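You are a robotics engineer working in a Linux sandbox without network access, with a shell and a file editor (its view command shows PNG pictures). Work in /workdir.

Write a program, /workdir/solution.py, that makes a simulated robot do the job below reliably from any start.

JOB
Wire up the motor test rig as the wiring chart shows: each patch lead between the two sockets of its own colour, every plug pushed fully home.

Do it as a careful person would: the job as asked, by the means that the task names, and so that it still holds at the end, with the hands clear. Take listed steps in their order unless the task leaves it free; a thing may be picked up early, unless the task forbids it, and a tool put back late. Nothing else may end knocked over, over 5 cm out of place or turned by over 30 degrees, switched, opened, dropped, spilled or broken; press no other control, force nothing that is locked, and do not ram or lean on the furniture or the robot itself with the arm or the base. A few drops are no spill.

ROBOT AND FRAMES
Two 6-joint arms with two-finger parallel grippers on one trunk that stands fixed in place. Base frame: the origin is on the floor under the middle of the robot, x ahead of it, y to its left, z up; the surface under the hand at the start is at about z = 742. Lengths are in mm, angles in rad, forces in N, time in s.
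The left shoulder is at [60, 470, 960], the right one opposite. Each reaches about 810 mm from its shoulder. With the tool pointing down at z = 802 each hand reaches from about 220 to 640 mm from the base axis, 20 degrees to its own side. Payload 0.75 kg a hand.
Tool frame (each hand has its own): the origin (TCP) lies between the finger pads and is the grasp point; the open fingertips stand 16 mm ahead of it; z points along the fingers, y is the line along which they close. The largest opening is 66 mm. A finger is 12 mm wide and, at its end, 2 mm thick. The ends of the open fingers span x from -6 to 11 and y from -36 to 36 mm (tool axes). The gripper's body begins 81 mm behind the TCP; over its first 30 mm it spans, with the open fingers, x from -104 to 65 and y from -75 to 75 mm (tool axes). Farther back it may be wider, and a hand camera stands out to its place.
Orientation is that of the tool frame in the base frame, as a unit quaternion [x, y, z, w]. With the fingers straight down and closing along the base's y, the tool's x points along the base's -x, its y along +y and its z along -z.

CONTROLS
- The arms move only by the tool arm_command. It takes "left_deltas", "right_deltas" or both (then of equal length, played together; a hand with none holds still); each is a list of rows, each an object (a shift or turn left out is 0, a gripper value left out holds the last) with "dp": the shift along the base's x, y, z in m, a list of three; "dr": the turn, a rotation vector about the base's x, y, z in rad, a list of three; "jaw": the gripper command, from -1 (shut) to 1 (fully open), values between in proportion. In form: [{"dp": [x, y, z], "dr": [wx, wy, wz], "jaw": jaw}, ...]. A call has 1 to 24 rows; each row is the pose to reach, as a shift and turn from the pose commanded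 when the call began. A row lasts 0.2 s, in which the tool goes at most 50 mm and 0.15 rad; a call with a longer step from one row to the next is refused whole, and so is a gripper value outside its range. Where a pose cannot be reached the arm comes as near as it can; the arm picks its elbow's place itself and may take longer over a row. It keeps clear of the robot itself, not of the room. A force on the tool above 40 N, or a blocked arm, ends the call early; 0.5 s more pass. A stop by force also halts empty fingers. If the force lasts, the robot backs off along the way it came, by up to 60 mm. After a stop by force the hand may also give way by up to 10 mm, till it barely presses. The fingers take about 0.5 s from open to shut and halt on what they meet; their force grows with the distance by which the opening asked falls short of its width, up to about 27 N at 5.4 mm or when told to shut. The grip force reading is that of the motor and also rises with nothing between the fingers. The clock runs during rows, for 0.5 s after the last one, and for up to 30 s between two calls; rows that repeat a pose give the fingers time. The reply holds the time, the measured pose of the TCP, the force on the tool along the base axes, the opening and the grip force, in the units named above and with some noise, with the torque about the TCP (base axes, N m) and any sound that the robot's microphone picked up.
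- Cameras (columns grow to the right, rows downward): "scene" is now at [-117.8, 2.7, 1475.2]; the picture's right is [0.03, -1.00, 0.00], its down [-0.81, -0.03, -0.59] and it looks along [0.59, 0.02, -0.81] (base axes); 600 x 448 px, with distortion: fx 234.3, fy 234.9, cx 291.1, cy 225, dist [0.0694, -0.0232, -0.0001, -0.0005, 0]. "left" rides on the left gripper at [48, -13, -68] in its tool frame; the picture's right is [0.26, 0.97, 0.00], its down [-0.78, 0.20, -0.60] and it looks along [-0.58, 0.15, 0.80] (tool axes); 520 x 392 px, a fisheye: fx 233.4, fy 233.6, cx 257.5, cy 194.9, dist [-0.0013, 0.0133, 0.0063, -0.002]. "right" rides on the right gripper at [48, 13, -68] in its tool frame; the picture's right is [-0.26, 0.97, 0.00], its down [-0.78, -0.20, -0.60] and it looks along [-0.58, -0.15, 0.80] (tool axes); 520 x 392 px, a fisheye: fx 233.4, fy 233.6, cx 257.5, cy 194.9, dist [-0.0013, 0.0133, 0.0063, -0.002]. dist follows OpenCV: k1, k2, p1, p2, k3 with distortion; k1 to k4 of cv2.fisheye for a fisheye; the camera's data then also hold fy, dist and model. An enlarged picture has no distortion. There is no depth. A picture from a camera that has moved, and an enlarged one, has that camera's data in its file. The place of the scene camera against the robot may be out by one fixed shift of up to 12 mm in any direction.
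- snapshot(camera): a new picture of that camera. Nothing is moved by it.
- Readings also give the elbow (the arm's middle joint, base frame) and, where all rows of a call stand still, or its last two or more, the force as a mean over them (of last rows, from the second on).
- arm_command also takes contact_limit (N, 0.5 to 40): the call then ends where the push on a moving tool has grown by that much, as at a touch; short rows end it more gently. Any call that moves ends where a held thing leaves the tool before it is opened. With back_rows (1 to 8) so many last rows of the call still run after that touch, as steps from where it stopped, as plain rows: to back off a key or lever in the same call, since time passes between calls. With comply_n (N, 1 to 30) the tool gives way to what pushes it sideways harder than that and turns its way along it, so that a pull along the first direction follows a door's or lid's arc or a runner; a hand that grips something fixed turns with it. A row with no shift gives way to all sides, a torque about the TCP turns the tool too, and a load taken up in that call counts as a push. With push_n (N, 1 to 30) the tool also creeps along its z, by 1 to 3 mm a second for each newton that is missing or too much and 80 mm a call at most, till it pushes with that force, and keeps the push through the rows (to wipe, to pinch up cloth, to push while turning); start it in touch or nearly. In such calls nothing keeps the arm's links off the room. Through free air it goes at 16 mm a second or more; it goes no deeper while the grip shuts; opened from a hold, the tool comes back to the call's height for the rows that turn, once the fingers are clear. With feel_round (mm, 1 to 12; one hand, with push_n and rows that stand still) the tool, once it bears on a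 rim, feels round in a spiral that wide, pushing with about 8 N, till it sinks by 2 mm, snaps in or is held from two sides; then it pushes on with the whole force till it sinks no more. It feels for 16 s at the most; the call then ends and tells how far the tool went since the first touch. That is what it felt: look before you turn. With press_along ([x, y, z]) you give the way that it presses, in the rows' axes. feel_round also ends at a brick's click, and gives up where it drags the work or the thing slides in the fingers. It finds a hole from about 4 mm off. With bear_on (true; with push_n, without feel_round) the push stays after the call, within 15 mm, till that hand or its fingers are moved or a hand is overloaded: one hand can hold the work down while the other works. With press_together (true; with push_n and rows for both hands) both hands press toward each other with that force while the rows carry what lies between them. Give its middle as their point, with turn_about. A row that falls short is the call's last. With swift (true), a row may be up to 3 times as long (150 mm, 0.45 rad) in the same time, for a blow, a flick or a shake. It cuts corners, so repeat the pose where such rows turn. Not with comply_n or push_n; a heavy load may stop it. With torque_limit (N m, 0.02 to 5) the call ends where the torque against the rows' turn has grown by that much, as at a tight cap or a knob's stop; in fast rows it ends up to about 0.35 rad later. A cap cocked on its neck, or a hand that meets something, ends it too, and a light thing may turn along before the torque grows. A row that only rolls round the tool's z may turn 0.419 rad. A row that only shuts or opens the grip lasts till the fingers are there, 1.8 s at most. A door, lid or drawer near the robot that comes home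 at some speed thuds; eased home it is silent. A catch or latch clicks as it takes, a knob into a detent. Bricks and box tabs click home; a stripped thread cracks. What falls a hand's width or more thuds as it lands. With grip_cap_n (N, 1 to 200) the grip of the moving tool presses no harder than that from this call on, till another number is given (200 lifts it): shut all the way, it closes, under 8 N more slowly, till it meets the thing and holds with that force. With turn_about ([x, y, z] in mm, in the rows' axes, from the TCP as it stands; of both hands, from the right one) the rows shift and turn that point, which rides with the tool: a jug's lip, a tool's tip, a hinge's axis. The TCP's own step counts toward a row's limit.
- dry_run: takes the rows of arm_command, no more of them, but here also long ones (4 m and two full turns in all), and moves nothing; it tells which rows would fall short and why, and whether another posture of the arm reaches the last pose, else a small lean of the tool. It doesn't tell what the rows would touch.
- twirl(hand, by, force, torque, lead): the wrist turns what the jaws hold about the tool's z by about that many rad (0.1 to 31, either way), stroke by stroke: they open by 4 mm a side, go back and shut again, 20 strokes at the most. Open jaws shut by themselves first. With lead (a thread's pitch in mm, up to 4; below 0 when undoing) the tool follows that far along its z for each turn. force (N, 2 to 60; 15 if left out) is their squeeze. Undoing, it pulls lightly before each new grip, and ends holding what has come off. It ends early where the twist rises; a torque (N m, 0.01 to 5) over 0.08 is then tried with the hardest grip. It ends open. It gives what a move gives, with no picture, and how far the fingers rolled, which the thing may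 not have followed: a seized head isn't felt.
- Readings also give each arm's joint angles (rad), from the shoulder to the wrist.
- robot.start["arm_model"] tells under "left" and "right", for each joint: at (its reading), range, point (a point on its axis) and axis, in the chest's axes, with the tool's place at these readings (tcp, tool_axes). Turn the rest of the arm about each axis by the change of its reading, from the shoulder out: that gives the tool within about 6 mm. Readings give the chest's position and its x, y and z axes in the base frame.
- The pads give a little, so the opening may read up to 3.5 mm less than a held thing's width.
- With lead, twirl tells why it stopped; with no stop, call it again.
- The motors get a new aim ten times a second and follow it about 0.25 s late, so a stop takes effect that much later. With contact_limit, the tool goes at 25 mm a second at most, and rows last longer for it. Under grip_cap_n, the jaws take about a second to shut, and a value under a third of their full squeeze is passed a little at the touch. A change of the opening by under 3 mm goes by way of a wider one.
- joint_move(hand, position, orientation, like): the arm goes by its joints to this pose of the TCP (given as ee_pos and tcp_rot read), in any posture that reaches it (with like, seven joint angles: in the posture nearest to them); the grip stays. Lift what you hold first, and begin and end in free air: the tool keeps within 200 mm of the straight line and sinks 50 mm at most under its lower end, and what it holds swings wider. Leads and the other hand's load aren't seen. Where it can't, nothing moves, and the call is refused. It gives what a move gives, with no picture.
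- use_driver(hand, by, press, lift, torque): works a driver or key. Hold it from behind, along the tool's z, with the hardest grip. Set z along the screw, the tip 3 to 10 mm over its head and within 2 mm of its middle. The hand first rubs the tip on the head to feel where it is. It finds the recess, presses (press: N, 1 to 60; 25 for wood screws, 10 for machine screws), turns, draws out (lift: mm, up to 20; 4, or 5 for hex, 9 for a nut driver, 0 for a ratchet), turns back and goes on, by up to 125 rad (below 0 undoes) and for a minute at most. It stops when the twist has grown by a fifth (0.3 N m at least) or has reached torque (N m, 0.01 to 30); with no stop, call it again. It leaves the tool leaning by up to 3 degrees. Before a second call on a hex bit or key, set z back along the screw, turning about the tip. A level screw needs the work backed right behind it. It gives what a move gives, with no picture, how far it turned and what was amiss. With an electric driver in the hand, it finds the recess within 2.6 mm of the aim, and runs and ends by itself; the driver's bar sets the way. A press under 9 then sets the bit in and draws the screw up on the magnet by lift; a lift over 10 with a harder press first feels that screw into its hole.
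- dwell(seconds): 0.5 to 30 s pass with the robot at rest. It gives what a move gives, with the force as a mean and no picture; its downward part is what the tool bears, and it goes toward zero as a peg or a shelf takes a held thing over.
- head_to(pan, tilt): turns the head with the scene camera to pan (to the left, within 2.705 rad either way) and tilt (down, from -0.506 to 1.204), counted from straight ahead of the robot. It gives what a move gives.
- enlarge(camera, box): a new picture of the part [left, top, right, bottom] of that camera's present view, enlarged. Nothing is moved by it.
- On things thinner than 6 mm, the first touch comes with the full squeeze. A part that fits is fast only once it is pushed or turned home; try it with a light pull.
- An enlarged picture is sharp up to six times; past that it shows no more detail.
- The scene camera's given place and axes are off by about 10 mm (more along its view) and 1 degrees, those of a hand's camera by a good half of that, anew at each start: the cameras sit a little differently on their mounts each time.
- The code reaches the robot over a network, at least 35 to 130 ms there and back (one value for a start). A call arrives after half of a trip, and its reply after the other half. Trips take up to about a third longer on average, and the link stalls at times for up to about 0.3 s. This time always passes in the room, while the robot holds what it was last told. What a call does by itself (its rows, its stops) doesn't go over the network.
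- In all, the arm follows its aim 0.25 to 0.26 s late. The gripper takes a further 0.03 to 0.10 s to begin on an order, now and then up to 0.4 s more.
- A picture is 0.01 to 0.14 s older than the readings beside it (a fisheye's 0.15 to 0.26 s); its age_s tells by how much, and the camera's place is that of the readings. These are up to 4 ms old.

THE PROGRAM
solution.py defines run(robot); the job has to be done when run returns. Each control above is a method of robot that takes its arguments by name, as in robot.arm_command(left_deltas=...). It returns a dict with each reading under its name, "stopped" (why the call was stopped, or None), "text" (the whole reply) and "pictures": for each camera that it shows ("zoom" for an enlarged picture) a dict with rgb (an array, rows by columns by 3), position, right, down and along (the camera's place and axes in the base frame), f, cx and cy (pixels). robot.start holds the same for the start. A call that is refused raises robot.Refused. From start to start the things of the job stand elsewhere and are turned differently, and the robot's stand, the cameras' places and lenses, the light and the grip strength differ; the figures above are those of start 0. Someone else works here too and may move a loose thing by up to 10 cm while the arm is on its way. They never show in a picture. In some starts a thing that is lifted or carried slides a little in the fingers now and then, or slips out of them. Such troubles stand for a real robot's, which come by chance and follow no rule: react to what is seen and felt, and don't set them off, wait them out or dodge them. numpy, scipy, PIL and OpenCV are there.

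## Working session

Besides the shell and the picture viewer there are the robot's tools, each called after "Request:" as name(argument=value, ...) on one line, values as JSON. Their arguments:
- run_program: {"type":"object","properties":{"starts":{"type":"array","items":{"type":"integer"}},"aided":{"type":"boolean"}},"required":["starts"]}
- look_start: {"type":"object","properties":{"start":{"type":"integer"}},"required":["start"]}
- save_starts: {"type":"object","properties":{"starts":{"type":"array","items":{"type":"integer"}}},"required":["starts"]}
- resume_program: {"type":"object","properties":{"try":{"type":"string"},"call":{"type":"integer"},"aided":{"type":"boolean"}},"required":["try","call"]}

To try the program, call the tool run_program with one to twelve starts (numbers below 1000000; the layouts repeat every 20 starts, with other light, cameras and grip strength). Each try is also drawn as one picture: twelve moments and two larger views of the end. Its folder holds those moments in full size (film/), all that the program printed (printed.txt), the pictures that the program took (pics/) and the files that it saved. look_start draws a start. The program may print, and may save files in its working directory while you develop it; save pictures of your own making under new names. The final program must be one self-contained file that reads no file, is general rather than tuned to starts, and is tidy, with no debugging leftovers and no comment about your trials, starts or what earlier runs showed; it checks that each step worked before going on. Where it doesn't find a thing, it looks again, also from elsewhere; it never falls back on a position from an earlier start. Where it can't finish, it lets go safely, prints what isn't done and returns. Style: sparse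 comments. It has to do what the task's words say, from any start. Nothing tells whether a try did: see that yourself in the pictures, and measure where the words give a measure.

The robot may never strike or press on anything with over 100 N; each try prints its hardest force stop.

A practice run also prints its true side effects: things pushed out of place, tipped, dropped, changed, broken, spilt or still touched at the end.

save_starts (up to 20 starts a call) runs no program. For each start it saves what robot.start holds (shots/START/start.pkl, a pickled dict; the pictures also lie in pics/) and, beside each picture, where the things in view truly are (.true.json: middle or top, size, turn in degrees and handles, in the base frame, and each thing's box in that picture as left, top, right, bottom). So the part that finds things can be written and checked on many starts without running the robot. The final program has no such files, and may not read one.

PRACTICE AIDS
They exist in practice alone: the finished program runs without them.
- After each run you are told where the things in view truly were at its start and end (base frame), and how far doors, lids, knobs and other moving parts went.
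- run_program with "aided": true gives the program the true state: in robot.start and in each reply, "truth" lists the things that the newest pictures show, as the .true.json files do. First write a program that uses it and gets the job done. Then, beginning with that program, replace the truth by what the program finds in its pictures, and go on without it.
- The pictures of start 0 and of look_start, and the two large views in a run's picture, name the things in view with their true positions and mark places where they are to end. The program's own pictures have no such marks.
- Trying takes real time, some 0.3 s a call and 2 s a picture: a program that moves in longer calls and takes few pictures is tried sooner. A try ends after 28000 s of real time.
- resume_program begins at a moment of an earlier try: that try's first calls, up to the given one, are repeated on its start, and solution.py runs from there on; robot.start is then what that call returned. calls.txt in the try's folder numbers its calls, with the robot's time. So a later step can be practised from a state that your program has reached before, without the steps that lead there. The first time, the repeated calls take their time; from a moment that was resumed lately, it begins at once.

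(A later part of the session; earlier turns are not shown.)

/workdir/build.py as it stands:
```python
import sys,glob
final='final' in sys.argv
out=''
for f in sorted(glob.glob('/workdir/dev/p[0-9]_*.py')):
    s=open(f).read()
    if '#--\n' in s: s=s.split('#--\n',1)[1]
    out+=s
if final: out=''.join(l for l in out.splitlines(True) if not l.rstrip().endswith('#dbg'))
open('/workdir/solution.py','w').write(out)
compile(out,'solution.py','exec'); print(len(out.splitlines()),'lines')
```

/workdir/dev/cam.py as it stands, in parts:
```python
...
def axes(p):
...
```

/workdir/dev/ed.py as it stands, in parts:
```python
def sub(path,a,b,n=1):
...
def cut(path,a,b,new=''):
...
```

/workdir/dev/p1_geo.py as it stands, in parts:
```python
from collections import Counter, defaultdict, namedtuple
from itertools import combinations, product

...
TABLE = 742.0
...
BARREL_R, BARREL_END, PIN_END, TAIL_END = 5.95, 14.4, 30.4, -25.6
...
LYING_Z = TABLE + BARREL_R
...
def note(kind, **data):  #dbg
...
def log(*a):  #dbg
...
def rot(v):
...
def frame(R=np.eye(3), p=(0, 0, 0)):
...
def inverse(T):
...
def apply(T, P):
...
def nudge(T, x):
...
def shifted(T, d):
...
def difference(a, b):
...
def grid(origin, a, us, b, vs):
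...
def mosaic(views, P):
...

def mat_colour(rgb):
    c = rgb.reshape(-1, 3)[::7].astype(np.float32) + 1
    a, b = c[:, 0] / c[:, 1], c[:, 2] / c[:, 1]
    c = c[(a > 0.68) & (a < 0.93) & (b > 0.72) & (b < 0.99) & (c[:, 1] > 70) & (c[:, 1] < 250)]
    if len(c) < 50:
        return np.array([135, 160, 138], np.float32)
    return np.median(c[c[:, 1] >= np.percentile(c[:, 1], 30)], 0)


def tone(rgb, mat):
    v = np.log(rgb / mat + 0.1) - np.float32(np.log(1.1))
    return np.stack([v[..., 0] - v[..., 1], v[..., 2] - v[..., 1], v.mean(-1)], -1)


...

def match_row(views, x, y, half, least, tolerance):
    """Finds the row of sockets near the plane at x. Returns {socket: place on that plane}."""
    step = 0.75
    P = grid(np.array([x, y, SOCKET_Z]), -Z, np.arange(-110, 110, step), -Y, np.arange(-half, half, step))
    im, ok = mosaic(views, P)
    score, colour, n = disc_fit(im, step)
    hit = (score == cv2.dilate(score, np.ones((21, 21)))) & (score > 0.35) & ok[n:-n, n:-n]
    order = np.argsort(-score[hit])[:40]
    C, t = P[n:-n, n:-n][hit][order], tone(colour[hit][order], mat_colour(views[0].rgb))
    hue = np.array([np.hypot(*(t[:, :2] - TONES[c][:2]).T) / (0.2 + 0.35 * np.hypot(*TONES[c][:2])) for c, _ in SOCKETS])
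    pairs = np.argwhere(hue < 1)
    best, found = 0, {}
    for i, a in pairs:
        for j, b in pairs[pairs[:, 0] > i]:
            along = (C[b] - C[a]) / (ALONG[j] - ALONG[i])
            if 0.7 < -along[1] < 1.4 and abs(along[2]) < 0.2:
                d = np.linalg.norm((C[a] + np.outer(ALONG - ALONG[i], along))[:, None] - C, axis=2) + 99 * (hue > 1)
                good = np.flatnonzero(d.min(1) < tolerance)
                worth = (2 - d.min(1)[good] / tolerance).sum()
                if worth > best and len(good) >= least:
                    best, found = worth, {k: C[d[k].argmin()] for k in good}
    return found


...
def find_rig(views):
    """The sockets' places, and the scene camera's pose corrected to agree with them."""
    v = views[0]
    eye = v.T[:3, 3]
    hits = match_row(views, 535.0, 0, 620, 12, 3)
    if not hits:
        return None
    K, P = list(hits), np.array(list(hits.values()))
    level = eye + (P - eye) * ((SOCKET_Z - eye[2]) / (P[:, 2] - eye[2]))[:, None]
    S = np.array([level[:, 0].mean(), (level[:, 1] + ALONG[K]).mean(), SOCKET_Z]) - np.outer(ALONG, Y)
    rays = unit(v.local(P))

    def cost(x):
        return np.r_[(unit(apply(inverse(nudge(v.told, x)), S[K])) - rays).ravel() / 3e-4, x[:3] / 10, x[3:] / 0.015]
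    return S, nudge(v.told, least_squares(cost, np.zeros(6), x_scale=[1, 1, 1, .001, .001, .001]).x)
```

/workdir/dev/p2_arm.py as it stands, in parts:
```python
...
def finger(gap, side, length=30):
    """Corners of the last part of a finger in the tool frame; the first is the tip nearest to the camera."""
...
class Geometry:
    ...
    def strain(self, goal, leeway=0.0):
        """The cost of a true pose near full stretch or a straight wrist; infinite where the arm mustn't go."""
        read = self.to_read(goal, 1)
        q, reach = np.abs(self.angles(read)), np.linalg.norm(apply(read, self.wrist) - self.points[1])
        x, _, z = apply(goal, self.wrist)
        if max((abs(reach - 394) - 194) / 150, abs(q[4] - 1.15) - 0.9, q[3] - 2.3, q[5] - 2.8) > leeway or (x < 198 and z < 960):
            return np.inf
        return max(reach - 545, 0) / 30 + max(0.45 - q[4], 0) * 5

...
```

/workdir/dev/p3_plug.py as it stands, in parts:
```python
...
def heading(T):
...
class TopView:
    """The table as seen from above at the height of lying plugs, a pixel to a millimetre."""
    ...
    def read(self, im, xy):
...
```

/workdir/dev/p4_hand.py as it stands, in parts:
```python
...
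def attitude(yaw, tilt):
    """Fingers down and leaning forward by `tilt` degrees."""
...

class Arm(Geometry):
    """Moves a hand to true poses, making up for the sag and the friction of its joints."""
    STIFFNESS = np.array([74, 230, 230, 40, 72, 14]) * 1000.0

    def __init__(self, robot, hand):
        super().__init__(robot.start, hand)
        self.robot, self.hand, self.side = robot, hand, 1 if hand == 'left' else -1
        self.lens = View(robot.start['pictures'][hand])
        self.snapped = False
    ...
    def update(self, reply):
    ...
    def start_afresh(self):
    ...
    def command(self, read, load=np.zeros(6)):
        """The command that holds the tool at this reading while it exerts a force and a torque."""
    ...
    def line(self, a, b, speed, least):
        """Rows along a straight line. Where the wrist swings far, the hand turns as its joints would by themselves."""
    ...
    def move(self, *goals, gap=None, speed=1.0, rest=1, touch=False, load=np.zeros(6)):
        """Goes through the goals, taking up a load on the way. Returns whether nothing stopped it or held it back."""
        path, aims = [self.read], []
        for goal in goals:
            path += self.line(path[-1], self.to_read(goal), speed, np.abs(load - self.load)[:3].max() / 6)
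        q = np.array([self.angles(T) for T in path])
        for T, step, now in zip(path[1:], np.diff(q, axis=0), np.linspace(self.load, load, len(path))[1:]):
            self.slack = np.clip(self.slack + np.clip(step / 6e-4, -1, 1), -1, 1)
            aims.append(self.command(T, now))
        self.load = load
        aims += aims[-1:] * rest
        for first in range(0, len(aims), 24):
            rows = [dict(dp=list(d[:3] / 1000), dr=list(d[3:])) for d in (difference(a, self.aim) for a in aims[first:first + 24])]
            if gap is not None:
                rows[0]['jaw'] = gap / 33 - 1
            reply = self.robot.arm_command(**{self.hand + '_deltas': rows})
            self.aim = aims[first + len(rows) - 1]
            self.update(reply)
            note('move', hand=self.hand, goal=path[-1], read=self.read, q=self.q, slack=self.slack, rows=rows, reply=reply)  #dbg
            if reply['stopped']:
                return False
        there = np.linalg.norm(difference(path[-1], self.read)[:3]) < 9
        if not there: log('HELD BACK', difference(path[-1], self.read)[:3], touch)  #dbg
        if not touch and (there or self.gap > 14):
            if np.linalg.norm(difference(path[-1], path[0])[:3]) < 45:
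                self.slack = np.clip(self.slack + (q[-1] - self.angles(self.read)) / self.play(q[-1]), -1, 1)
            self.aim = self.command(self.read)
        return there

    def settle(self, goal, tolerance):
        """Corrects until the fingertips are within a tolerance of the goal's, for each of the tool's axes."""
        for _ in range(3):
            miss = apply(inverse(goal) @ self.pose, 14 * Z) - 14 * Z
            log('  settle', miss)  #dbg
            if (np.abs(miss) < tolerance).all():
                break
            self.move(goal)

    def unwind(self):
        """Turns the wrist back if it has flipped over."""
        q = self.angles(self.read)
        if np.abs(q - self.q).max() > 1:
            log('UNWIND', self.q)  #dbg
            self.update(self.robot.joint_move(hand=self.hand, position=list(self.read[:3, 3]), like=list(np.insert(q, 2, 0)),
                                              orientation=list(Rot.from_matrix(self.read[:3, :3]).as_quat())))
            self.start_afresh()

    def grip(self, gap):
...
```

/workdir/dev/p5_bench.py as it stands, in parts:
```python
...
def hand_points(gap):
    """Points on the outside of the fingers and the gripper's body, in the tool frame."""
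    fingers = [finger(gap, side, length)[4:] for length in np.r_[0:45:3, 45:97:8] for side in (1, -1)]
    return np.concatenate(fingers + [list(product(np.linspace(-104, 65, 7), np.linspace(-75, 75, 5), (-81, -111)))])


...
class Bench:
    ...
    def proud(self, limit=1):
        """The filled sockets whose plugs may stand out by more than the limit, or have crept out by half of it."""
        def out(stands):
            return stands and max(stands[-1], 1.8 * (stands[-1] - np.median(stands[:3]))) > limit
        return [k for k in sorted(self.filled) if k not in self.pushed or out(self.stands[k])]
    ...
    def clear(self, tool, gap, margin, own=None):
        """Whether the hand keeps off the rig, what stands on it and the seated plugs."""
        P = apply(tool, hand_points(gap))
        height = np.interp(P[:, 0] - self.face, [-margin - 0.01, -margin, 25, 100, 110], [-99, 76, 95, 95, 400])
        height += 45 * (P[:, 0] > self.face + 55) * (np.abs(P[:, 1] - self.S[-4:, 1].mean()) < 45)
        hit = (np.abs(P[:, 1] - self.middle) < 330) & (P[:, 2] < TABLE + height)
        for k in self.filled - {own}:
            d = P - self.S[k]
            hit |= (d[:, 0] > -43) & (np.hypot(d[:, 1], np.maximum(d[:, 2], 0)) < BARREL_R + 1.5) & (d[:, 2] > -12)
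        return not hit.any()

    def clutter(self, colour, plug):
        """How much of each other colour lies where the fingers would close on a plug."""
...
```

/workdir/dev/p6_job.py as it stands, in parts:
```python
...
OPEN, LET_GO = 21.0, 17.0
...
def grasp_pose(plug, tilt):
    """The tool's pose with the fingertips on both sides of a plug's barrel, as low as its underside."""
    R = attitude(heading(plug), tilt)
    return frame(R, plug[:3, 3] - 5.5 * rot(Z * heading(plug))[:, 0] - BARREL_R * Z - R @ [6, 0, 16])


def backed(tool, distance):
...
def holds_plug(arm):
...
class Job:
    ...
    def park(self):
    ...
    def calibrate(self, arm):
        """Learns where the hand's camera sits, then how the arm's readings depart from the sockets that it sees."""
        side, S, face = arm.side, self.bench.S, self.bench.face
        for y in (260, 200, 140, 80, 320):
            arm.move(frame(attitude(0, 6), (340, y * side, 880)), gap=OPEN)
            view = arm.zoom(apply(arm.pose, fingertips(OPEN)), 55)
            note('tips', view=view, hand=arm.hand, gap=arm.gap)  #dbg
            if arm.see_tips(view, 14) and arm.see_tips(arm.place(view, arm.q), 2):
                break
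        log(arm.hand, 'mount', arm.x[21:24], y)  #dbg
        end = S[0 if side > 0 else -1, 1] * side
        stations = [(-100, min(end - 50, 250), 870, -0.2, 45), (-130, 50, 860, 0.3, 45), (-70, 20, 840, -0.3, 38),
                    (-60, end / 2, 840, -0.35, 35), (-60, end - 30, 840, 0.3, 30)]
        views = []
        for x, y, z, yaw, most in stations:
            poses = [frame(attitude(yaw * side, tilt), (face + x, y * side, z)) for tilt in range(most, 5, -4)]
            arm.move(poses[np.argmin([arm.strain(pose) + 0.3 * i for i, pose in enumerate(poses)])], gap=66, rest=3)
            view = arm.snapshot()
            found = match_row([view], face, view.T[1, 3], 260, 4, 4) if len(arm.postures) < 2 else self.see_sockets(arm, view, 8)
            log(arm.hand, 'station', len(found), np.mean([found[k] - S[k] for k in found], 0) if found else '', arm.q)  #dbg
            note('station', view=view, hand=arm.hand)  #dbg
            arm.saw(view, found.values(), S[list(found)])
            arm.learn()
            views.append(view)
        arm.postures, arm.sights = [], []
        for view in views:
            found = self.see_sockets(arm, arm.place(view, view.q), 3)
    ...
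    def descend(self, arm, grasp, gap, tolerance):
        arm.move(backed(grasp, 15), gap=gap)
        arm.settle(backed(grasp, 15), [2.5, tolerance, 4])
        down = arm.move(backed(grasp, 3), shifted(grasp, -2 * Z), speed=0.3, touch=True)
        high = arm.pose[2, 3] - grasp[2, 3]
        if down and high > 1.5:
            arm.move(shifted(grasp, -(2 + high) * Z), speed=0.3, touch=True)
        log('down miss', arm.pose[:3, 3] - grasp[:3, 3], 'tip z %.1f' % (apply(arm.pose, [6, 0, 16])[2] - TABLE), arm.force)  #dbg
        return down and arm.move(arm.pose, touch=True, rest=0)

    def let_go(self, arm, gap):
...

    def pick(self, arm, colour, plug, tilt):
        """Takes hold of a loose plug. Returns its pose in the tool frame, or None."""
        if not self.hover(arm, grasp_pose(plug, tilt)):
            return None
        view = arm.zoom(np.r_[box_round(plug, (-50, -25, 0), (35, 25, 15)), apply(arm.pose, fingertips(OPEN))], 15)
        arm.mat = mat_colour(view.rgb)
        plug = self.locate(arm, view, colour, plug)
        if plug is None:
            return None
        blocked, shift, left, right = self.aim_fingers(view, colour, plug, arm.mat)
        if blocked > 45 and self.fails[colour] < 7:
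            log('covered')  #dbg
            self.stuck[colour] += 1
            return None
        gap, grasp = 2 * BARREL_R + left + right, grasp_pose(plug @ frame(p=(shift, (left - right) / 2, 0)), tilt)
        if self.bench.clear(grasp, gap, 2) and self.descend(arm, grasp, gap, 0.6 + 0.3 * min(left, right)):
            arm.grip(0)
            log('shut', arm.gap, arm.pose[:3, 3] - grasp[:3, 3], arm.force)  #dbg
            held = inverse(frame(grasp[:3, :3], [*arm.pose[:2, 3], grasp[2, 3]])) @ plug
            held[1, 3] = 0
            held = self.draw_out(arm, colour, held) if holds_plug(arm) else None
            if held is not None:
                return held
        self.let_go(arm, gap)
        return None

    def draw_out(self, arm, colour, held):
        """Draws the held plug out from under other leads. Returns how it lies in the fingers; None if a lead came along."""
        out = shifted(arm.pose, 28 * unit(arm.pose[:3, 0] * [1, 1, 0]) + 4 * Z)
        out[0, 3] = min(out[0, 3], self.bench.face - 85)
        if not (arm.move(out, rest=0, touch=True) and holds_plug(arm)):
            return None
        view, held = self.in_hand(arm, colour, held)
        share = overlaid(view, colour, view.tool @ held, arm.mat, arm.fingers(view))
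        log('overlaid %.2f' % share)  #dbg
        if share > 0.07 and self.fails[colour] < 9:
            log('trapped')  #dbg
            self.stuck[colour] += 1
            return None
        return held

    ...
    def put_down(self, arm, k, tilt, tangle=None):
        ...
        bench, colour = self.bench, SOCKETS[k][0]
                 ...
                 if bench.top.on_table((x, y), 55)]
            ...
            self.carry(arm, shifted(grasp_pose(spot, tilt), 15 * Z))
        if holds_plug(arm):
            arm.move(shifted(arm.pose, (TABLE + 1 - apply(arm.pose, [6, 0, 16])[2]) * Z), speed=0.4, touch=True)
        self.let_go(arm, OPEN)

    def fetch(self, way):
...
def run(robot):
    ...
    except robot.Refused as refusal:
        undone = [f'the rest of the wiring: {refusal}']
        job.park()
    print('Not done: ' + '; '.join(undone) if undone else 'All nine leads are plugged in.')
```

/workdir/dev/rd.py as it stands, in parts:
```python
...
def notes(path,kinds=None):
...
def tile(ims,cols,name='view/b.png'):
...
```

View /workdir/view/b.png

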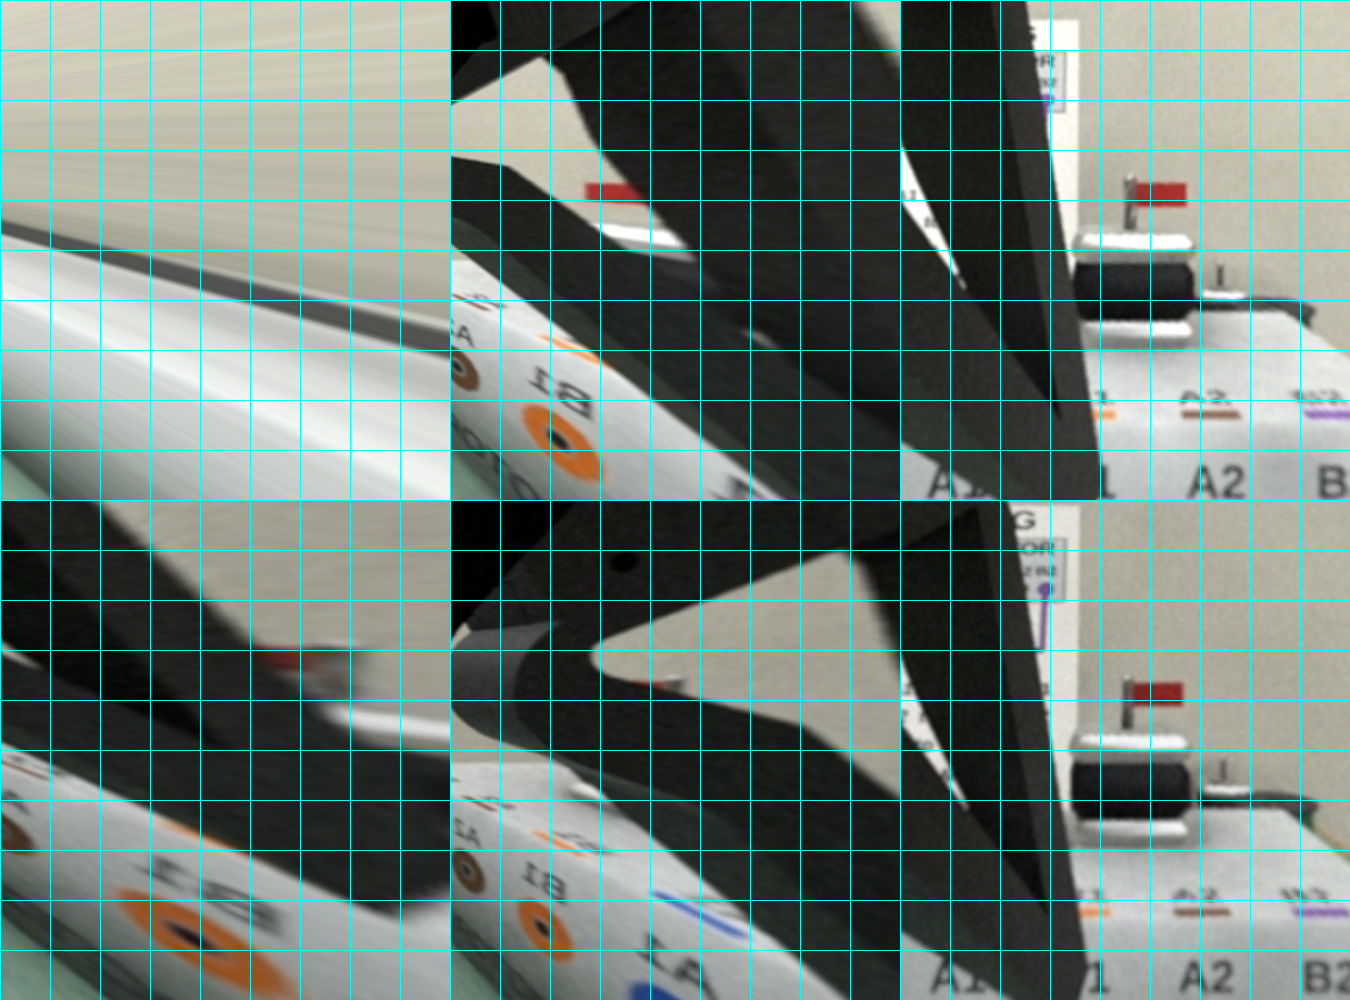

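```bash
cd /workdir && cat dev/ed.py && python3 - <<'E'
import sys; sys.path.insert(0,'dev')
from ed import *
# --- colour of the mat
cut('p1_geo.py','def mat_colour(rgb):','def tone(rgb, mat):','''def mat_colour(rgb):
    """The colour of the well-lit mat, from a picture that shows more of it than of anything else."""
    c = rgb.reshape(-1, 3)[::7].astype(np.float32) + 1
    c = c[c[:, 1] >= 0.5 * np.percentile(c[:, 1], 80)]
    tint = np.log(c[:, ::2] / c[:, 1:2])
    tries = tint[::len(tint) // 100 + 1]
    near = np.linalg.norm(tint - tries[:, None], axis=2) < 0.06
    c = c[near[near.sum(1).argmax()]]
    return np.median(c[c[:, 1] >= np.percentile(c[:, 1], 30)], 0)


''')
sub('p1_geo.py','def match_row(views, x, y, half, least, tolerance):','def match_row(views, mat, x, y, half, least, tolerance):')
sub('p1_geo.py','tone(colour[hit][order], mat_colour(views[0].rgb))','tone(colour[hit][order], mat)')
sub('p1_geo.py','hits = match_row(views, 535.0,','hits = match_row(views, mat_colour(v.rgb), 535.0,')
sub('p1_geo.py','''    v = views[0]
    eye = v.T[:3, 3]
''','''    v = views[1]
    eye = v.T[:3, 3]
''')
sub('p6_job.py','match_row([view], face,','match_row([view], arm.mat, face,')
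sub('p6_job.py','''            note('tips', view=view, hand=arm.hand, gap=arm.gap)  #dbg
''','''            arm.mat = mat_colour(view.rgb)
            note('tips', view=view, hand=arm.hand, gap=arm.gap)  #dbg
''')
# --- moves
sub('p4_hand.py','''class Arm(Geometry):''','''def steps_to(a, b):
    """Poses from one to another, no farther apart than a row may go."""
    d = difference(b, a)
    count = int(max(np.linalg.norm(d[:3]) / 48, np.linalg.norm(d[3:]) / 0.14)) + 1
    return [nudge(a, d * (i + 1) / count) for i in range(count)]


class Arm(Geometry):''')
sub('p4_hand.py','''            aims.append(self.command(T, now))
''','''            aims += steps_to(aims[-1] if aims else self.aim, self.command(T, now))
''')
sub('p4_hand.py','''            if reply['stopped']:
                return False
''','''            if 'out of reach' in reply['text']:
                log('SHORT', self.read[:3, 3])  #dbg
                self.start_afresh()
                if "robot's body" in reply['text']:
                    self.update(self.robot.arm_command(**{self.hand + '_deltas': [dict(dp=[0.015, 0, 0])]}))
                    self.start_afresh()
                return False
            if reply['stopped']:
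                return False
''')
sub('p4_hand.py','''        """Corrects until the fingertips are within a tolerance of the goal's, for each of the tool's axes."""''',
 '''        """Corrects until the fingertips are within a tolerance of the goal's, for each of the tool's axes.
        Returns whether the way was free."""''')
sub('p4_hand.py','''                break
            self.move(goal)
''','''                break
            if not self.move(goal):
                return False
        return True
''')
sub('p4_hand.py','''            self.update(self.robot.joint_move(hand=self.hand, position=list(self.read[:3, 3]), like=list(np.insert(q, 2, 0)),
                                              orientation=list(Rot.from_matrix(self.read[:3, :3]).as_quat())))
            self.start_afresh()
''','''            with suppress(self.robot.Refused):
                self.update(self.robot.joint_move(hand=self.hand, position=list(self.read[:3, 3]), like=list(np.insert(q, 2, 0)),
                                                  orientation=list(Rot.from_matrix(self.read[:3, :3]).as_quat())))
            self.start_afresh()
''')
sub('p1_geo.py','from itertools import','from contextlib import suppress\nfrom itertools import')
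sub('p6_job.py','''        arm.move(backed(grasp, 15), gap=gap)
        arm.settle(backed(grasp, 15), [2.5, tolerance, 4])
''','''        if not (arm.move(backed(grasp, 15), gap=gap) and arm.settle(backed(grasp, 15), [2.5, tolerance, 4])):
            return False
''')
sub('p6_job.py','''        out[0, 3] = min(out[0, 3], self.bench.face - 85)
''','''        out[0, 3] = min(out[0, 3], self.bench.face - 85) + max(TRUNK - 15 - apply(out, arm.wrist)[0], 0)
''')
sub('p2_arm.py','(x < 198 and z < 960)','(x < TRUNK and z < 960)')
sub('p2_arm.py','''#--

''','''#--

TRUNK = 198  # a low wrist has to keep this far ahead of the base axis

''')
# --- clearance
sub('p6_job.py','''    """The tool's pose with the fingertips on both sides of a plug's barrel, as low as its underside."""
    R = attitude(heading(plug), tilt)
    return frame(R, plug[:3, 3] - 5.5 * rot(Z * heading(plug))[:, 0]''','''    """The tool's pose with the fingertips on both sides of a plug's barrel, as low as its underside.
    Upright fingers take it farther back, to stay clear of the panel."""
    R, back = attitude(heading(plug), tilt), 5.5 + max(20 - tilt, 0) / 4
    return frame(R, plug[:3, 3] - back * rot(Z * heading(plug))[:, 0]''')
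sub('p5_bench.py','''    fingers = [finger(gap, side, length)[4:] for length in np.r_[0:45:3, 45:97:8] for side in (1, -1)]
''','''    fingers = [finger(gap, side, length)[4:] - np.outer([0, 0, 1, 1], 0.14 * length * X)
               for length in np.r_[0:45:3, 45:97:8] for side in (1, -1)]
''')
sub('p5_bench.py','''            hit |= (d[:, 0] > -43) & (np.hypot(d[:, 1], np.maximum(d[:, 2], 0)) < BARREL_R + 1.5) & (d[:, 2] > -12)
        return not hit.any()
''','''            hit |= (d[:, 0] > -43) & (np.hypot(d[:, 1], np.maximum(d[:, 2], 0)) < BARREL_R + 1.5) & (d[:, 2] > -12)
        x, y, z = apply(inverse(tool), (self.S[list(self.filled), None] - np.outer([5, 25, 45], X)).reshape(-1, 3)).T
        return not (hit.any() or ((x > -114) & (x < 75) & (np.abs(y) < 85) & (z < -60)).any())
''')
sub('p5_bench.py','''        def out(stands):
            return stands and max(stands[-1], 1.8''','''        bias = np.median([0, 0, 0] + [stands[-1] for stands in self.stands.values() if stands])

        def out(stands):
            return stands and max(stands[-1] - min(bias, 0.7), 1.8''')
# --- letting go
sub('p6_job.py','''        if holds_plug(arm):
            arm.move(shifted(arm.pose, (TABLE + 1 - apply(arm.pose, [6, 0, 16])[2]) * Z), speed=0.4, touch=True)
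        self.let_go(arm, OPEN)
''','''        self.release(arm)
''')
sub('p6_job.py','''    def pick(self, arm, colour, plug, tilt):''','''    def release(self, arm):
        """Lowers a held plug to the table, and lets go."""
        if holds_plug(arm):
            arm.move(shifted(arm.pose, (TABLE + 1 - apply(arm.pose, [6, 0, 16])[2]) * Z), speed=0.4, touch=True)
        self.let_go(arm, OPEN)

    def pick(self, arm, colour, plug, tilt):''')
sub('p6_job.py','''        undone = [f'the rest of the wiring: {refusal}']
        job.park()
''','''        undone = [f'the rest of the wiring: {refusal}']
        with suppress(robot.Refused):
            for arm in job.arms:
                arm.start_afresh()
                job.release(arm)
            job.park()
''')
E
cat > dev/m5.py <<'E'
import sys; sys.path.insert(0,'dev')
from rd import *
def old(rgb):
    c = rgb.reshape(-1, 3)[::7].astype(np.float32) + 1
    a, b = c[:, 0] / c[:, 1], c[:, 2] / c[:, 1]
    c = c[(a > 0.68) & (a < 0.93) & (b > 0.72) & (b < 0.99) & (c[:, 1] > 70) & (c[:, 1] < 250)]
    if len(c) < 50: return np.array([135, 160, 138], np.float32)
    return np.median(c[c[:, 1] >= np.percentile(c[:, 1], 30)], 0)
import time
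for p in sorted(glob.glob('runs/0*/notes.pkl')):
    r=p.split('/')[1]
    if int(r[:3])<17: continue
    D=defaultdict(list); nl=0
    for k,t,d in notes('runs/'+r,('tips','hover','look')):
        if k=='look':
            nl+=1
            if nl%10==1:
                mid=d['S'][:,1].mean(); P=grid(np.r_[200,mid-520,LYING_Z],X,np.arange(440),Y,np.arange(1040)); im,seen=mosaic(d['views'],P)
                ims=[('top',im[seen]),('mid',d['views'][1].rgb)]
            else: continue
        else: ims=[(k,d['view'].rgb)]
        for k,im in ims:
            a,b=mat_colour(im),old(im); e=np.log(a/b); D[k].append([e[0]-e[1],e[2]-e[1],e[1]])
    print(r,' '.join('%s %s'%(k,np.array(v)[np.abs(v).argmax(0),range(3)]) for k,v in D.items()))
t=time.time(); mat_colour(im); print(time.time()-t, im.shape)
E
python3 dev/m5.py
```

```text
def sub(path,a,b,n=1):
    path='/workdir/dev/'+path
    s=open(path).read(); assert s.count(a)>=1,(path,a); assert n!=1 or s.count(a)==1,('many',a); open(path,'w').write(s.replace(a,b))
def cut(path,a,b,new=''):
    path='/workdir/dev/'+path
    s=open(path).read(); i=s.index(a); j=s.index(b,i) if b else len(s); open(path,'w').write(s[:i]+new+s[j:])
017_start31 tips [-0.01 -0.01  0.01] top [0. 0. 0.] mid [-0.01 -0.01  0.01] hover [ 0.01 -0.01 -0.02]
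017_start32 tips [0. 0. 0.] top [-0.01 -0.01  0.01] mid [0.   0.01 0.01] hover [-0.01 -0.01 -0.01]
017_start33 tips [-0.01 -0.01  0.01] top [-0.01  0.    0.01] mid [0.   0.01 0.  ] hover [-0.01 -0.01 -0.01]
017_start34 tips [0.   0.   0.01] top [0.   0.01 0.01] mid [-0.01  0.01  0.01] hover [-0.01 -0.01 -0.02]
017_start35 tips [0.01 0.   0.01] top [-0.   -0.    0.01] mid [0.01 0.01 0.01] hover [0.01 0.01 0.01]
017_start36 tips [0. 0. 0.] top [0.   0.   0.01] mid [-0.01 -0.01  0.01] hover [ 0.01 -0.01  0.01]
017_start37 tips [ 0.01 -0.01  0.01] top [-0.01  0.    0.01] mid [-0.01  0.01  0.01] hover [0.01 0.01 0.02]
017_start64 tips [0.   0.01 0.  ] top [0.   0.   0.01] mid [-0.01 -0.01  0.01] hover [-0.01 -0.01  0.02]
018_start38 tips [-0.01  0.01  0.01] top [0.   0.01 0.  ] mid [ 0.   -0.01  0.  ] hover [ 0.01 -0.01  0.01]
018_start39 tips [0.01 0.   0.  ] top [ 0.01 -0.    0.01] mid [-0.01  0.    0.01] hover [0.01 0.01 0.01]
018_start40 tips [-0.01  0.01 -0.01] top [0.01 0.01 0.  ] mid [0.01 0.01 0.01] hover [0.01 0.01 0.03]
018_start41 tips [ 0.   -0.01  0.01] top [0.01 0.   0.  ] mid [-0.01 -0.01  0.01] hover [0.01 0.01 0.01]
018_start42 tips [0.   0.   0.01] top [-0.01  0.01  0.01] mid [0.01 0.   0.  ] hover [0.01 0.01 0.01]
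018_start43 tips [-0.01  0.    0.01] top [0.01 0.01 0.01] mid [-0.01  0.01  0.01] hover [ 0.01 -0.    0.03]
018_start45 tips [-0.  0.  0.] top [0. 0. 0.] mid [ 0.   -0.01  0.01] hover [-0.01  0.01  0.02]
018_start46 tips [0.01 0.01 0.01] top [0.   0.01 0.01] mid [0. 0. 0.] hover [0.01 0.01 0.03]
018_start47 tips [0. 0. 0.] top [-0.01 -0.01  0.01] mid [-0.01 -0.01  0.01] hover [0.01 0.01 0.04]
018_start48 tips [-0.01 -0.01  0.01] top [ 0.01 -0.01  0.01] mid [0.   0.01 0.  ] hover [-0.01  0.01  0.01]
018_start49 tips [0.01 0.01 0.  ] top [-0.01 -0.01  0.01] mid [0.01 0.   0.  ] hover [-0.01 -0.01  0.03]
018_start50 tips [-0.01 -0.01  0.01] top [0. 0. 0.] mid [0.01 0.01 0.  ] hover [-0.01 -0.01 -0.01]
020_start48 top [0.01 0.   0.01] mid [-0.01 -0.01  0.01] hover [0. 0. 0.]
021_start48 top [0.   0.01 0.01] mid [-0.01 -0.01  0.01] hover [0. 0. 0.]
022_start51 tips [-0.01  0.    0.01] top [0.   0.   0.01] mid [-0.01  0.01  0.01] hover [-0.01 -0.01  0.01]
022_start52 tips [0.   0.01 0.01] top [ 0.01 -0.01  0.01] mid [-0.01 -0.01  0.01] hover [0.01 0.01 0.02]
022_start53 tips [-0.01  0.    0.01] top [0. 0. 0.] mid [0. 0. 0.] hover [-0.01 -0.01  0.01]
022_start54 tips [0.   0.01 0.01] top [0.   0.01 0.01] mid [-0.01 -0.01  0.01] hover [-0.01  0.01 -0.01]
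022_start55 tips [-0.01  0.01  0.01] top [0.01 0.01 0.01] mid [-0.01 -0.01  0.01] hover [0.01 0.01 0.03]
022_start56 tips [-0.01  0.01  0.01] top [ 0.01 -0.01  0.01] mid [-0.01  0.    0.01] hover [-0.01  0.01  0.01]
022_start57 tips [-0.01 -0.01  0.01] top [0.   0.01 0.01] mid [0.01 0.01 0.01] hover [-0.01  0.01  0.01]
022_start58 tips [ 0.15 -0.09 -0.15] top [0.   0.01 0.01] mid [-0.01 -0.01  0.01] hover [ 0.16 -0.11 -0.22]
022_start59 tips [0. 0. 0.] top [ 0.   -0.01  0.01] mid [0.01 0.01 0.01] hover [-0.01 -0.01 -0.01]
022_start66 tips [0.01 0.   0.01] top [-0.01 -0.01  0.01] mid [-0.01 -0.01  0.01] hover [0.01 0.01 0.06]
022_start68 tips [ 0.   -0.01  0.01] top [-0.01 -0.01  0.01] mid [0.   0.01 0.  ] hover [-0.01  0.01 -0.07]
022_start84 tips [0.01 0.   0.01] top [0.01 0.01 0.  ] mid [0.01 0.   0.  ] hover [0.01 0.01 0.02]
0.06250715255737305 (520, 520, 3)
```

```bash
cd /workdir && python3 build.py && printf '\n\nJob.step = lambda self: False\n' >> solution.py && python3 -c "import ast;ast.parse(open('solution.py').read())" && tail -22 solution.py
```

```text
1553 lines
            self.park()
            self.bench.look()
        return ([f'the {c} lead is not plugged in' for c in COLOURS if self.bench.empty(c)]
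                + [f'a {SOCKETS[k][0]} plug may not be fully home' for k in self.bench.proud()])


def run(robot):
    DBG['file'], DBG['log'] = open('notes.pkl', 'wb'), open('log.txt', 'w')  #dbg
    job = Job(robot)
    try:
        undone = job.work()
    except robot.Refused as refusal:
        undone = [f'the rest of the wiring: {refusal}']
        with suppress(robot.Refused):
            for arm in job.arms:
                arm.start_afresh()
                job.release(arm)
            job.park()
    print('Not done: ' + '; '.join(undone) if undone else 'All nine leads are plugged in.')


Job.step = lambda self: False
```

Request:
run_program(starts=[5008,5029,5034,5025,5144])

```text
start 5008: the program ran to its end; ended at 54 s after 36 calls; force stops 0; side effects: none; picture: runs/031_start5008/film.png
truly, at the start (base frame, mm): red patch lead middle [259.0, 1.0, 745.0]; red plug middle [355.0, 57.0, 748.0], turned -73.0 degrees; red plug middle [372.0, 26.0, 751.0], turned -67.0 degrees; black patch lead middle [434.0, 214.0, 744.0]; black plug middle [512.0, 296.0, 748.0], turned -52.0 degrees; black plug middle [539.0, 263.0, 748.0], turned -52.0 degrees; yellow patch lead middle [334.0, -136.0, 745.0]; yellow plug middle [445.0, -101.0, 748.0], turned -85.0 degrees; yellow plug middle [446.0, -142.0, 748.0], turned -82.0 degrees; green patch lead middle [323.0, 122.0, 744.0]; green plug middle [431.0, 158.0, 748.0], turned -82.0 degrees; green plug middle [437.0, 117.0, 748.0], turned -82.0 degrees; white patch lead middle [339.0, 25.0, 745.0]; white plug middle [451.0, 5.0, 748.0], turned -107.0 degrees; white plug middle [439.0, -27.0, 748.0], turned -112.0 degrees; blue patch lead middle [316.0, -286.0, 744.0]
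truly, at the end (base frame, mm): red patch lead middle [259.0, 1.0, 745.0]; red plug middle [355.0, 57.0, 748.0], turned -73.0 degrees; red plug middle [372.0, 26.0, 751.0], turned -67.0 degrees; black patch lead middle [434.0, 214.0, 744.0]; black plug middle [512.0, 296.0, 748.0], turned -52.0 degrees; black plug middle [539.0, 263.0, 748.0], turned -52.0 degrees; yellow patch lead middle [334.0, -136.0, 745.0]; yellow plug middle [445.0, -101.0, 748.0], turned -85.0 degrees; yellow plug middle [446.0, -142.0, 748.0], turned -82.0 degrees; green patch lead middle [323.0, 122.0, 744.0]; green plug middle [431.0, 158.0, 748.0], turned -82.0 degrees; green plug middle [437.0, 117.0, 748.0], turned -82.0 degrees; white patch lead middle [339.0, 25.0, 745.0]; white plug middle [451.0, 5.0, 748.0], turned -107.0 degrees; white plug middle [439.0, -27.0, 748.0], turned -112.0 degrees; blue patch lead middle [316.0, -286.0, 744.0]
Not done: the red lead is not plugged in; the green lead is not plugged in; the yellow lead is not plugged in; the orange lead is not plugged in; the blue lead is not plugged in; the purple lead is not plugged in; the brown lead is not plugged in; the black lead is not plugged in; the white lead is not plugged in

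start 5029: the program ran to its end; ended at 59 s after 40 calls; force stops 0; side effects: none; picture: runs/031_start5029/film.png
truly, at the start (base frame, mm): red patch lead middle [275.0, 76.0, 744.0]; red plug middle [390.0, 74.0, 748.0], turned -102.0 degrees; red plug middle [381.0, 33.0, 748.0], turned -101.0 degrees; black patch lead middle [334.0, 246.0, 744.0]; black plug middle [448.0, 241.0, 748.0], turned -103.0 degrees; black plug middle [439.0, 200.0, 748.0], turned -103.0 degrees; yellow patch lead middle [289.0, -167.0, 744.0]; yellow plug middle [389.0, -111.0, 748.0], turned -71.0 degrees; yellow plug middle [402.0, -150.0, 748.0], turned -71.0 degrees; green patch lead middle [257.0, 135.0, 744.0]; green plug middle [370.0, 152.0, 748.0], turned -92.0 degrees; green plug middle [369.0, 110.0, 748.0], turned -92.0 degrees; white patch lead middle [361.0, 3.0, 744.0]; white plug middle [474.0, 22.0, 748.0], turned -91.0 degrees; white plug middle [473.0, -20.0, 748.0], turned -91.0 degrees; blue patch lead middle [339.0, -276.0, 745.0]
truly, at the end (base frame, mm): red patch lead middle [275.0, 76.0, 744.0]; red plug middle [390.0, 74.0, 748.0], turned -102.0 degrees; red plug middle [381.0, 33.0, 748.0], turned -101.0 degrees; black patch lead middle [334.0, 246.0, 744.0]; black plug middle [448.0, 241.0, 748.0], turned -103.0 degrees; black plug middle [439.0, 200.0, 748.0], turned -103.0 degrees; yellow patch lead middle [289.0, -167.0, 744.0]; yellow plug middle [389.0, -111.0, 748.0], turned -71.0 degrees; yellow plug middle [402.0, -150.0, 748.0], turned -71.0 degrees; green patch lead middle [257.0, 135.0, 744.0]; green plug middle [370.0, 152.0, 748.0], turned -92.0 degrees; green plug middle [369.0, 110.0, 748.0], turned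 -92.0 degrees; white patch lead middle [361.0, 3.0, 744.0]; white plug middle [474.0, 22.0, 748.0], turned -91.0 degrees; white plug middle [473.0, -20.0, 748.0], turned -91.0 degrees; blue patch lead middle [339.0, -276.0, 745.0]
Not done: the red lead is not plugged in; the green lead is not plugged in; the yellow lead is not plugged in; the orange lead is not plugged in; the blue lead is not plugged in; the purple lead is not plugged in; the brown lead is not plugged in; the black lead is not plugged in; the white lead is not plugged in

start 5034: the program ran to its end; ended at 54 s after 36 calls; force stops 0; side effects: none; picture: runs/031_start5034/film.png
truly, at the start (base frame, mm): red patch lead middle [299.0, 112.0, 744.0]; red plug middle [413.0, 112.0, 748.0], turned -101.0 degrees; red plug middle [405.0, 70.0, 748.0], turned -101.0 degrees; black patch lead middle [366.0, 302.0, 744.0]; black plug middle [473.0, 342.0, 748.0], turned -80.0 degrees; black plug middle [480.0, 300.0, 748.0], turned -80.0 degrees; yellow patch lead middle [317.0, -130.0, 744.0]; yellow plug middle [410.0, -64.0, 748.0], turned -65.0 degrees; yellow plug middle [428.0, -102.0, 748.0], turned -65.0 degrees; green patch lead middle [319.0, 219.0, 744.0]; green plug middle [434.0, 223.0, 748.0], turned -99.0 degrees; green plug middle [427.0, 181.0, 748.0], turned -99.0 degrees; white patch lead middle [279.0, -2.0, 744.0]; white plug middle [390.0, 28.0, 748.0], turned -85.0 degrees; white plug middle [393.0, -14.0, 748.0], turned -85.0 degrees; blue patch lead middle [354.0, -263.0, 744.0]
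truly, at the end (base frame, mm): red patch lead middle [299.0, 112.0, 744.0]; red plug middle [413.0, 112.0, 748.0], turned -101.0 degrees; red plug middle [405.0, 70.0, 748.0], turned -101.0 degrees; black patch lead middle [366.0, 302.0, 744.0]; black plug middle [473.0, 342.0, 748.0], turned -80.0 degrees; black plug middle [480.0, 300.0, 748.0], turned -80.0 degrees; yellow patch lead middle [317.0, -130.0, 744.0]; yellow plug middle [410.0, -64.0, 748.0], turned -65.0 degrees; yellow plug middle [428.0, -102.0, 748.0], turned -65.0 degrees; green patch lead middle [319.0, 219.0, 744.0]; green plug middle [434.0, 223.0, 748.0], turned -99.0 degrees; green plug middle [427.0, 181.0, 748.0], turned -99.0 degrees; white patch lead middle [279.0, -2.0, 744.0]; white plug middle [390.0, 28.0, 748.0], turned -85.0 degrees; white plug middle [393.0, -14.0, 748.0], turned -85.0 degrees; blue patch lead middle [354.0, -263.0, 744.0]
Not done: the red lead is not plugged in; the green lead is not plugged in; the yellow lead is not plugged in; the orange lead is not plugged in; the blue lead is not plugged in; the purple lead is not plugged in; the brown lead is not plugged in; the black lead is not plugged in; the white lead is not plugged in

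start 5025: the program ran to its end; ended at 56 s after 36 calls; force stops 0; side effects: none; picture: runs/031_start5025/film.png
truly, at the start (base frame, mm): red patch lead middle [342.0, 259.0, 744.0]; red plug middle [456.0, 265.0, 748.0], turned -98.0 degrees; red plug middle [451.0, 223.0, 748.0], turned -98.0 degrees; black patch lead middle [331.0, 488.0, 744.0]; black plug middle [436.0, 444.0, 748.0], turned -123.0 degrees; black plug middle [413.0, 408.0, 748.0], turned -123.0 degrees; yellow patch lead middle [361.0, 78.0, 744.0]; yellow plug middle [472.0, 105.0, 748.0], turned -87.0 degrees; yellow plug middle [474.0, 63.0, 748.0], turned -87.0 degrees; green patch lead middle [275.0, 344.0, 744.0]; green plug middle [390.0, 350.0, 748.0], turned -98.0 degrees; green plug middle [384.0, 308.0, 748.0], turned -98.0 degrees; white patch lead middle [283.0, 143.0, 744.0]; white plug middle [391.0, 179.0, 748.0], turned -82.0 degrees; white plug middle [397.0, 137.0, 748.0], turned -82.0 degrees; blue patch lead middle [283.0, -135.0, 744.0]
truly, at the end (base frame, mm): red patch lead middle [342.0, 259.0, 744.0]; red plug middle [456.0, 265.0, 748.0], turned -98.0 degrees; red plug middle [451.0, 223.0, 748.0], turned -98.0 degrees; black patch lead middle [331.0, 488.0, 744.0]; black plug middle [436.0, 444.0, 748.0], turned -123.0 degrees; black plug middle [413.0, 408.0, 748.0], turned -123.0 degrees; yellow patch lead middle [361.0, 78.0, 744.0]; yellow plug middle [472.0, 105.0, 748.0], turned -87.0 degrees; yellow plug middle [474.0, 63.0, 748.0], turned -87.0 degrees; green patch lead middle [275.0, 344.0, 744.0]; green plug middle [390.0, 350.0, 748.0], turned -98.0 degrees; green plug middle [384.0, 308.0, 748.0], turned -98.0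 degrees; white patch lead middle [283.0, 143.0, 744.0]; white plug middle [391.0, 179.0, 748.0], turned -82.0 degrees; white plug middle [397.0, 137.0, 748.0], turned -82.0 degrees; blue patch lead middle [283.0, -135.0, 744.0]
Not done: the red lead is not plugged in; the green lead is not plugged in; the yellow lead is not plugged in; the orange lead is not plugged in; the blue lead is not plugged in; the purple lead is not plugged in; the brown lead is not plugged in; the black lead is not plugged in; the white lead is not plugged in

start 5144: the program ran to its end; ended at 54 s after 36 calls; force stops 0; side effects: none; picture: runs/031_start5144/film.png
truly, at the start (base frame, mm): red patch lead middle [285.0, 149.0, 745.0]; red plug middle [397.0, 168.0, 748.0], turned -92.0 degrees; red plug middle [397.0, 125.0, 748.0], turned -91.0 degrees; black patch lead middle [331.0, 383.0, 744.0]; black plug middle [445.0, 383.0, 748.0], turned -101.0 degrees; black plug middle [437.0, 341.0, 748.0], turned -101.0 degrees; yellow patch lead middle [307.0, -30.0, 744.0]; yellow plug middle [417.0, 3.0, 748.0], turned -84.0 degrees; yellow plug middle [421.0, -39.0, 748.0], turned -84.0 degrees; green patch lead middle [319.0, 213.0, 744.0]; green plug middle [429.0, 246.0, 748.0], turned -84.0 degrees; green plug middle [433.0, 204.0, 748.0], turned -84.0 degrees; white patch lead middle [358.0, 120.0, 744.0]; white plug middle [470.0, 145.0, 748.0], turned -88.0 degrees; white plug middle [471.0, 103.0, 748.0], turned -88.0 degrees; blue patch lead middle [276.0, -242.0, 744.0]
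truly, at the end (base frame, mm): red patch lead middle [285.0, 149.0, 745.0]; red plug middle [397.0, 168.0, 748.0], turned -92.0 degrees; red plug middle [397.0, 125.0, 748.0], turned -91.0 degrees; black patch lead middle [331.0, 383.0, 744.0]; black plug middle [445.0, 383.0, 748.0], turned -101.0 degrees; black plug middle [437.0, 341.0, 748.0], turned -101.0 degrees; yellow patch lead middle [307.0, -30.0, 744.0]; yellow plug middle [417.0, 3.0, 748.0], turned -84.0 degrees; yellow plug middle [421.0, -39.0, 748.0], turned -84.0 degrees; green patch lead middle [319.0, 213.0, 744.0]; green plug middle [429.0, 246.0, 748.0], turned -84.0 degrees; green plug middle [433.0, 204.0, 748.0], turned -84.0 degrees; white patch lead middle [358.0, 120.0, 744.0]; white plug middle [470.0, 145.0, 748.0], turned -88.0 degrees; white plug middle [471.0, 103.0, 748.0], turned -88.0 degrees; blue patch lead middle [276.0, -242.0, 744.0]
Not done: the red lead is not plugged in; the green lead is not plugged in; the yellow lead is not plugged in; the orange lead is not plugged in; the blue lead is not plugged in; the purple lead is not plugged in; the brown lead is not plugged in; the black lead is not plugged in; the white lead is not plugged in
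```

```bash
cd /workdir && for r in runs/031_*; do echo $r; grep -v station $r/log.txt | cut -c1-150; grep station $r/log.txt | awk '{printf "%s ", $4}'; echo; done; cat > dev/m6.py <<'E'
import sys; sys.path.insert(0,'dev')
from rd import *
ims=[]
for a in sys.argv[1:]:
    run,*i=a.split(':'); d=list(notes('runs/'+run,('look',)))[int(i[0]) if i else -1][2]
    mid=d['S'][:,1].mean()
    top=TopView(d['views'],(200,mid-520),(640,mid+520)); print(a,top.mat)
    def show(im): return np.ascontiguousarray(im[::-1,::-1][60:,70:-70])
    im=top.rgb.astype(np.uint8).copy()
    for c,L in d['loose'].items():
        for p in L:
            q=apply(p,[[0,0,0],[30,0,0]])[:,:2]-top.low
            cv2.line(im,tuple(map(int,q[0][::-1])),tuple(map(int,q[1][::-1])),(255,0,255),1); cv2.circle(im,tuple(map(int,q[0][::-1])),3,(255,0,255),1)
    pal=dict(red=(255,0,0),green=(0,200,0),yellow=(255,255,0),orange=(255,140,0),blue=(0,80,255),purple=(180,0,255),brown=(120,60,20),black=(0,0,0),white=(255,255,255))
    seg=np.ones_like(top.rgb)*(90+50*top.table[...,None])
    for c,m in top.solid.items(): seg=seg*(1-m[...,None])+m[...,None]*np.array(pal[c])
    ims+=[show(im),show(seg.astype(np.uint8))]
tile(ims,2)
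E
python3 dev/m6.py 031_start5008 031_start5029 031_start5034
```

```text
runs/031_start5008
   6.1 rig [510.   185.34 784.  ]
  10.4 left mount [ -4.75   2.45 -14.41] 260
  25.9 left 40 res 0.5 1.0 b [-9.04 14.28 -1.66] dq [-0.11  0.15 -1.2   0.51  1.48 -0.35] fl [ 0.04 -0.64  0.23 -0.46] m [ -4.53   2.59 -15.01] [ 0.14
  32.9 right mount [-4.46  3.09  3.73] 260
  50.0 right 50 res 0.3 0.9 b [-11.85  18.07   0.68] dq [ 1.08 -0.24  0.29 -3.26 -1.26  1.54] fl [-0.15 -0.16 -0.38  0.  ] m [-4.74  3.46  3.42] [0.1 
  53.5 look yellow 2 []
  53.5 stands  proud []
8 10 8 7 5 10 11 10 7 6 
runs/031_start5025
   6.1 rig [536.42 355.99 784.  ]
  10.7 left mount [-4.72  3.75  6.14] 260
  28.2 left 44 res 0.4 2.1 b [ 11.91 -12.86  -3.52] dq [-0.76 -0.44  0.45  2.4  -1.42 -0.16] fl [ 0.14 -0.04 -0.67  0.16] m [-3.47  3.71  5.16] [ 0.15
  34.5 right mount [-4.46 -6.2   5.49] 260
  51.5 right 45 res 0.3 0.9 b [ 23.99 -11.51   1.63] dq [ 1.78 -0.03  0.29 -4.44  0.25 -2.49] fl [-0.1  -0.36  0.38 -0.1 ] m [-3.57 -5.12  5.68] [ 0.8
  55.8 stands  proud []
10 9 11 7 5 7 12 11 9 5 
runs/031_start5029
   6.5 rig [513.28 175.36 784.  ]
  14.5 left mount [-2.19  0.69 -0.32] 140
  30.4 left 44 res 0.4 1.1 b [-3.19  8.12 -1.21] dq [-0.62 -0.5   0.3   3.39  0.81  0.79] fl [ 0.01  0.06 -0.3  -1.11] m [-0.94  0.83 -0.59] [ 0.32 -0
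  37.6 right mount [-0.5   1.73 -2.15] 260
  55.2 right 52 res 0.3 1.5 b [-7.18  6.46 -3.52] dq [ 0.12 -0.24  0.9  -0.28 -1.31 -0.26] fl [ 0.28  0.14 -0.87 -0.01] m [ 0.2   2.66 -2.91] [ 0.65 -
  58.8 look yellow 2 [1.69 1.58]
  58.8 stands  proud []
8 10 10 8 5 12 11 12 8 6 
runs/031_start5034
   6.5 rig [537.28 221.05 784.  ]
  10.8 left mount [ 0.94  1.03 -3.38] 260
  26.8 left 43 res 0.3 1.0 b [25.25 -0.78 -0.91] dq [ 0.92  0.35 -0.6  -2.36  2.84 -2.25] fl [-0.02 -0.14 -0.37 -0.17] m [ 1.39  0.77 -3.91] [-0.15 -0
  33.6 right mount [-4.75 -2.9   2.67] 260
  50.7 right 46 res 0.2 1.2 b [20.11  1.29 -3.1 ] dq [-0.78 -0.35  0.26  2.22  0.58  0.07] fl [ 0.12 -0.25 -0.54 -0.09] m [-5.08 -2.82  1.63] [ 0.09  
  54.3 stands  proud []
7 10 12 7 5 8 11 12 7 6 
runs/031_start5144
   6.3 rig [529.41 258.46 784.  ]
  10.7 left mount [-1.24  2.33  7.46] 260
  27.1 left 49 res 0.4 1.2 b [  2.86 -10.94  -2.37] dq [-1.16 -0.36 -0.68  3.91 -1.09 -2.52] fl [-0.05 -0.59  0.28 -0.52] m [0.09 2.32 7.42] [ 0.07 -0
  33.6 right mount [-5.88  2.17 -0.51] 260
  50.7 right 45 res 0.3 0.9 b [10.21 -9.73 -1.09] dq [ 0.65 -0.49  0.35 -1.56 -0.36  0.11] fl [-0.13 -0.14 -0.08 -0.29] m [-4.99  2.4  -0.82] [-0.   -
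  54.3 stands  proud []
9 12 12 9 5 10 11 11 8 6 
031_start5008 [192. 228. 189.]
031_start5029 [185. 221. 189.]
031_start5034 [149. 155. 121.]
```

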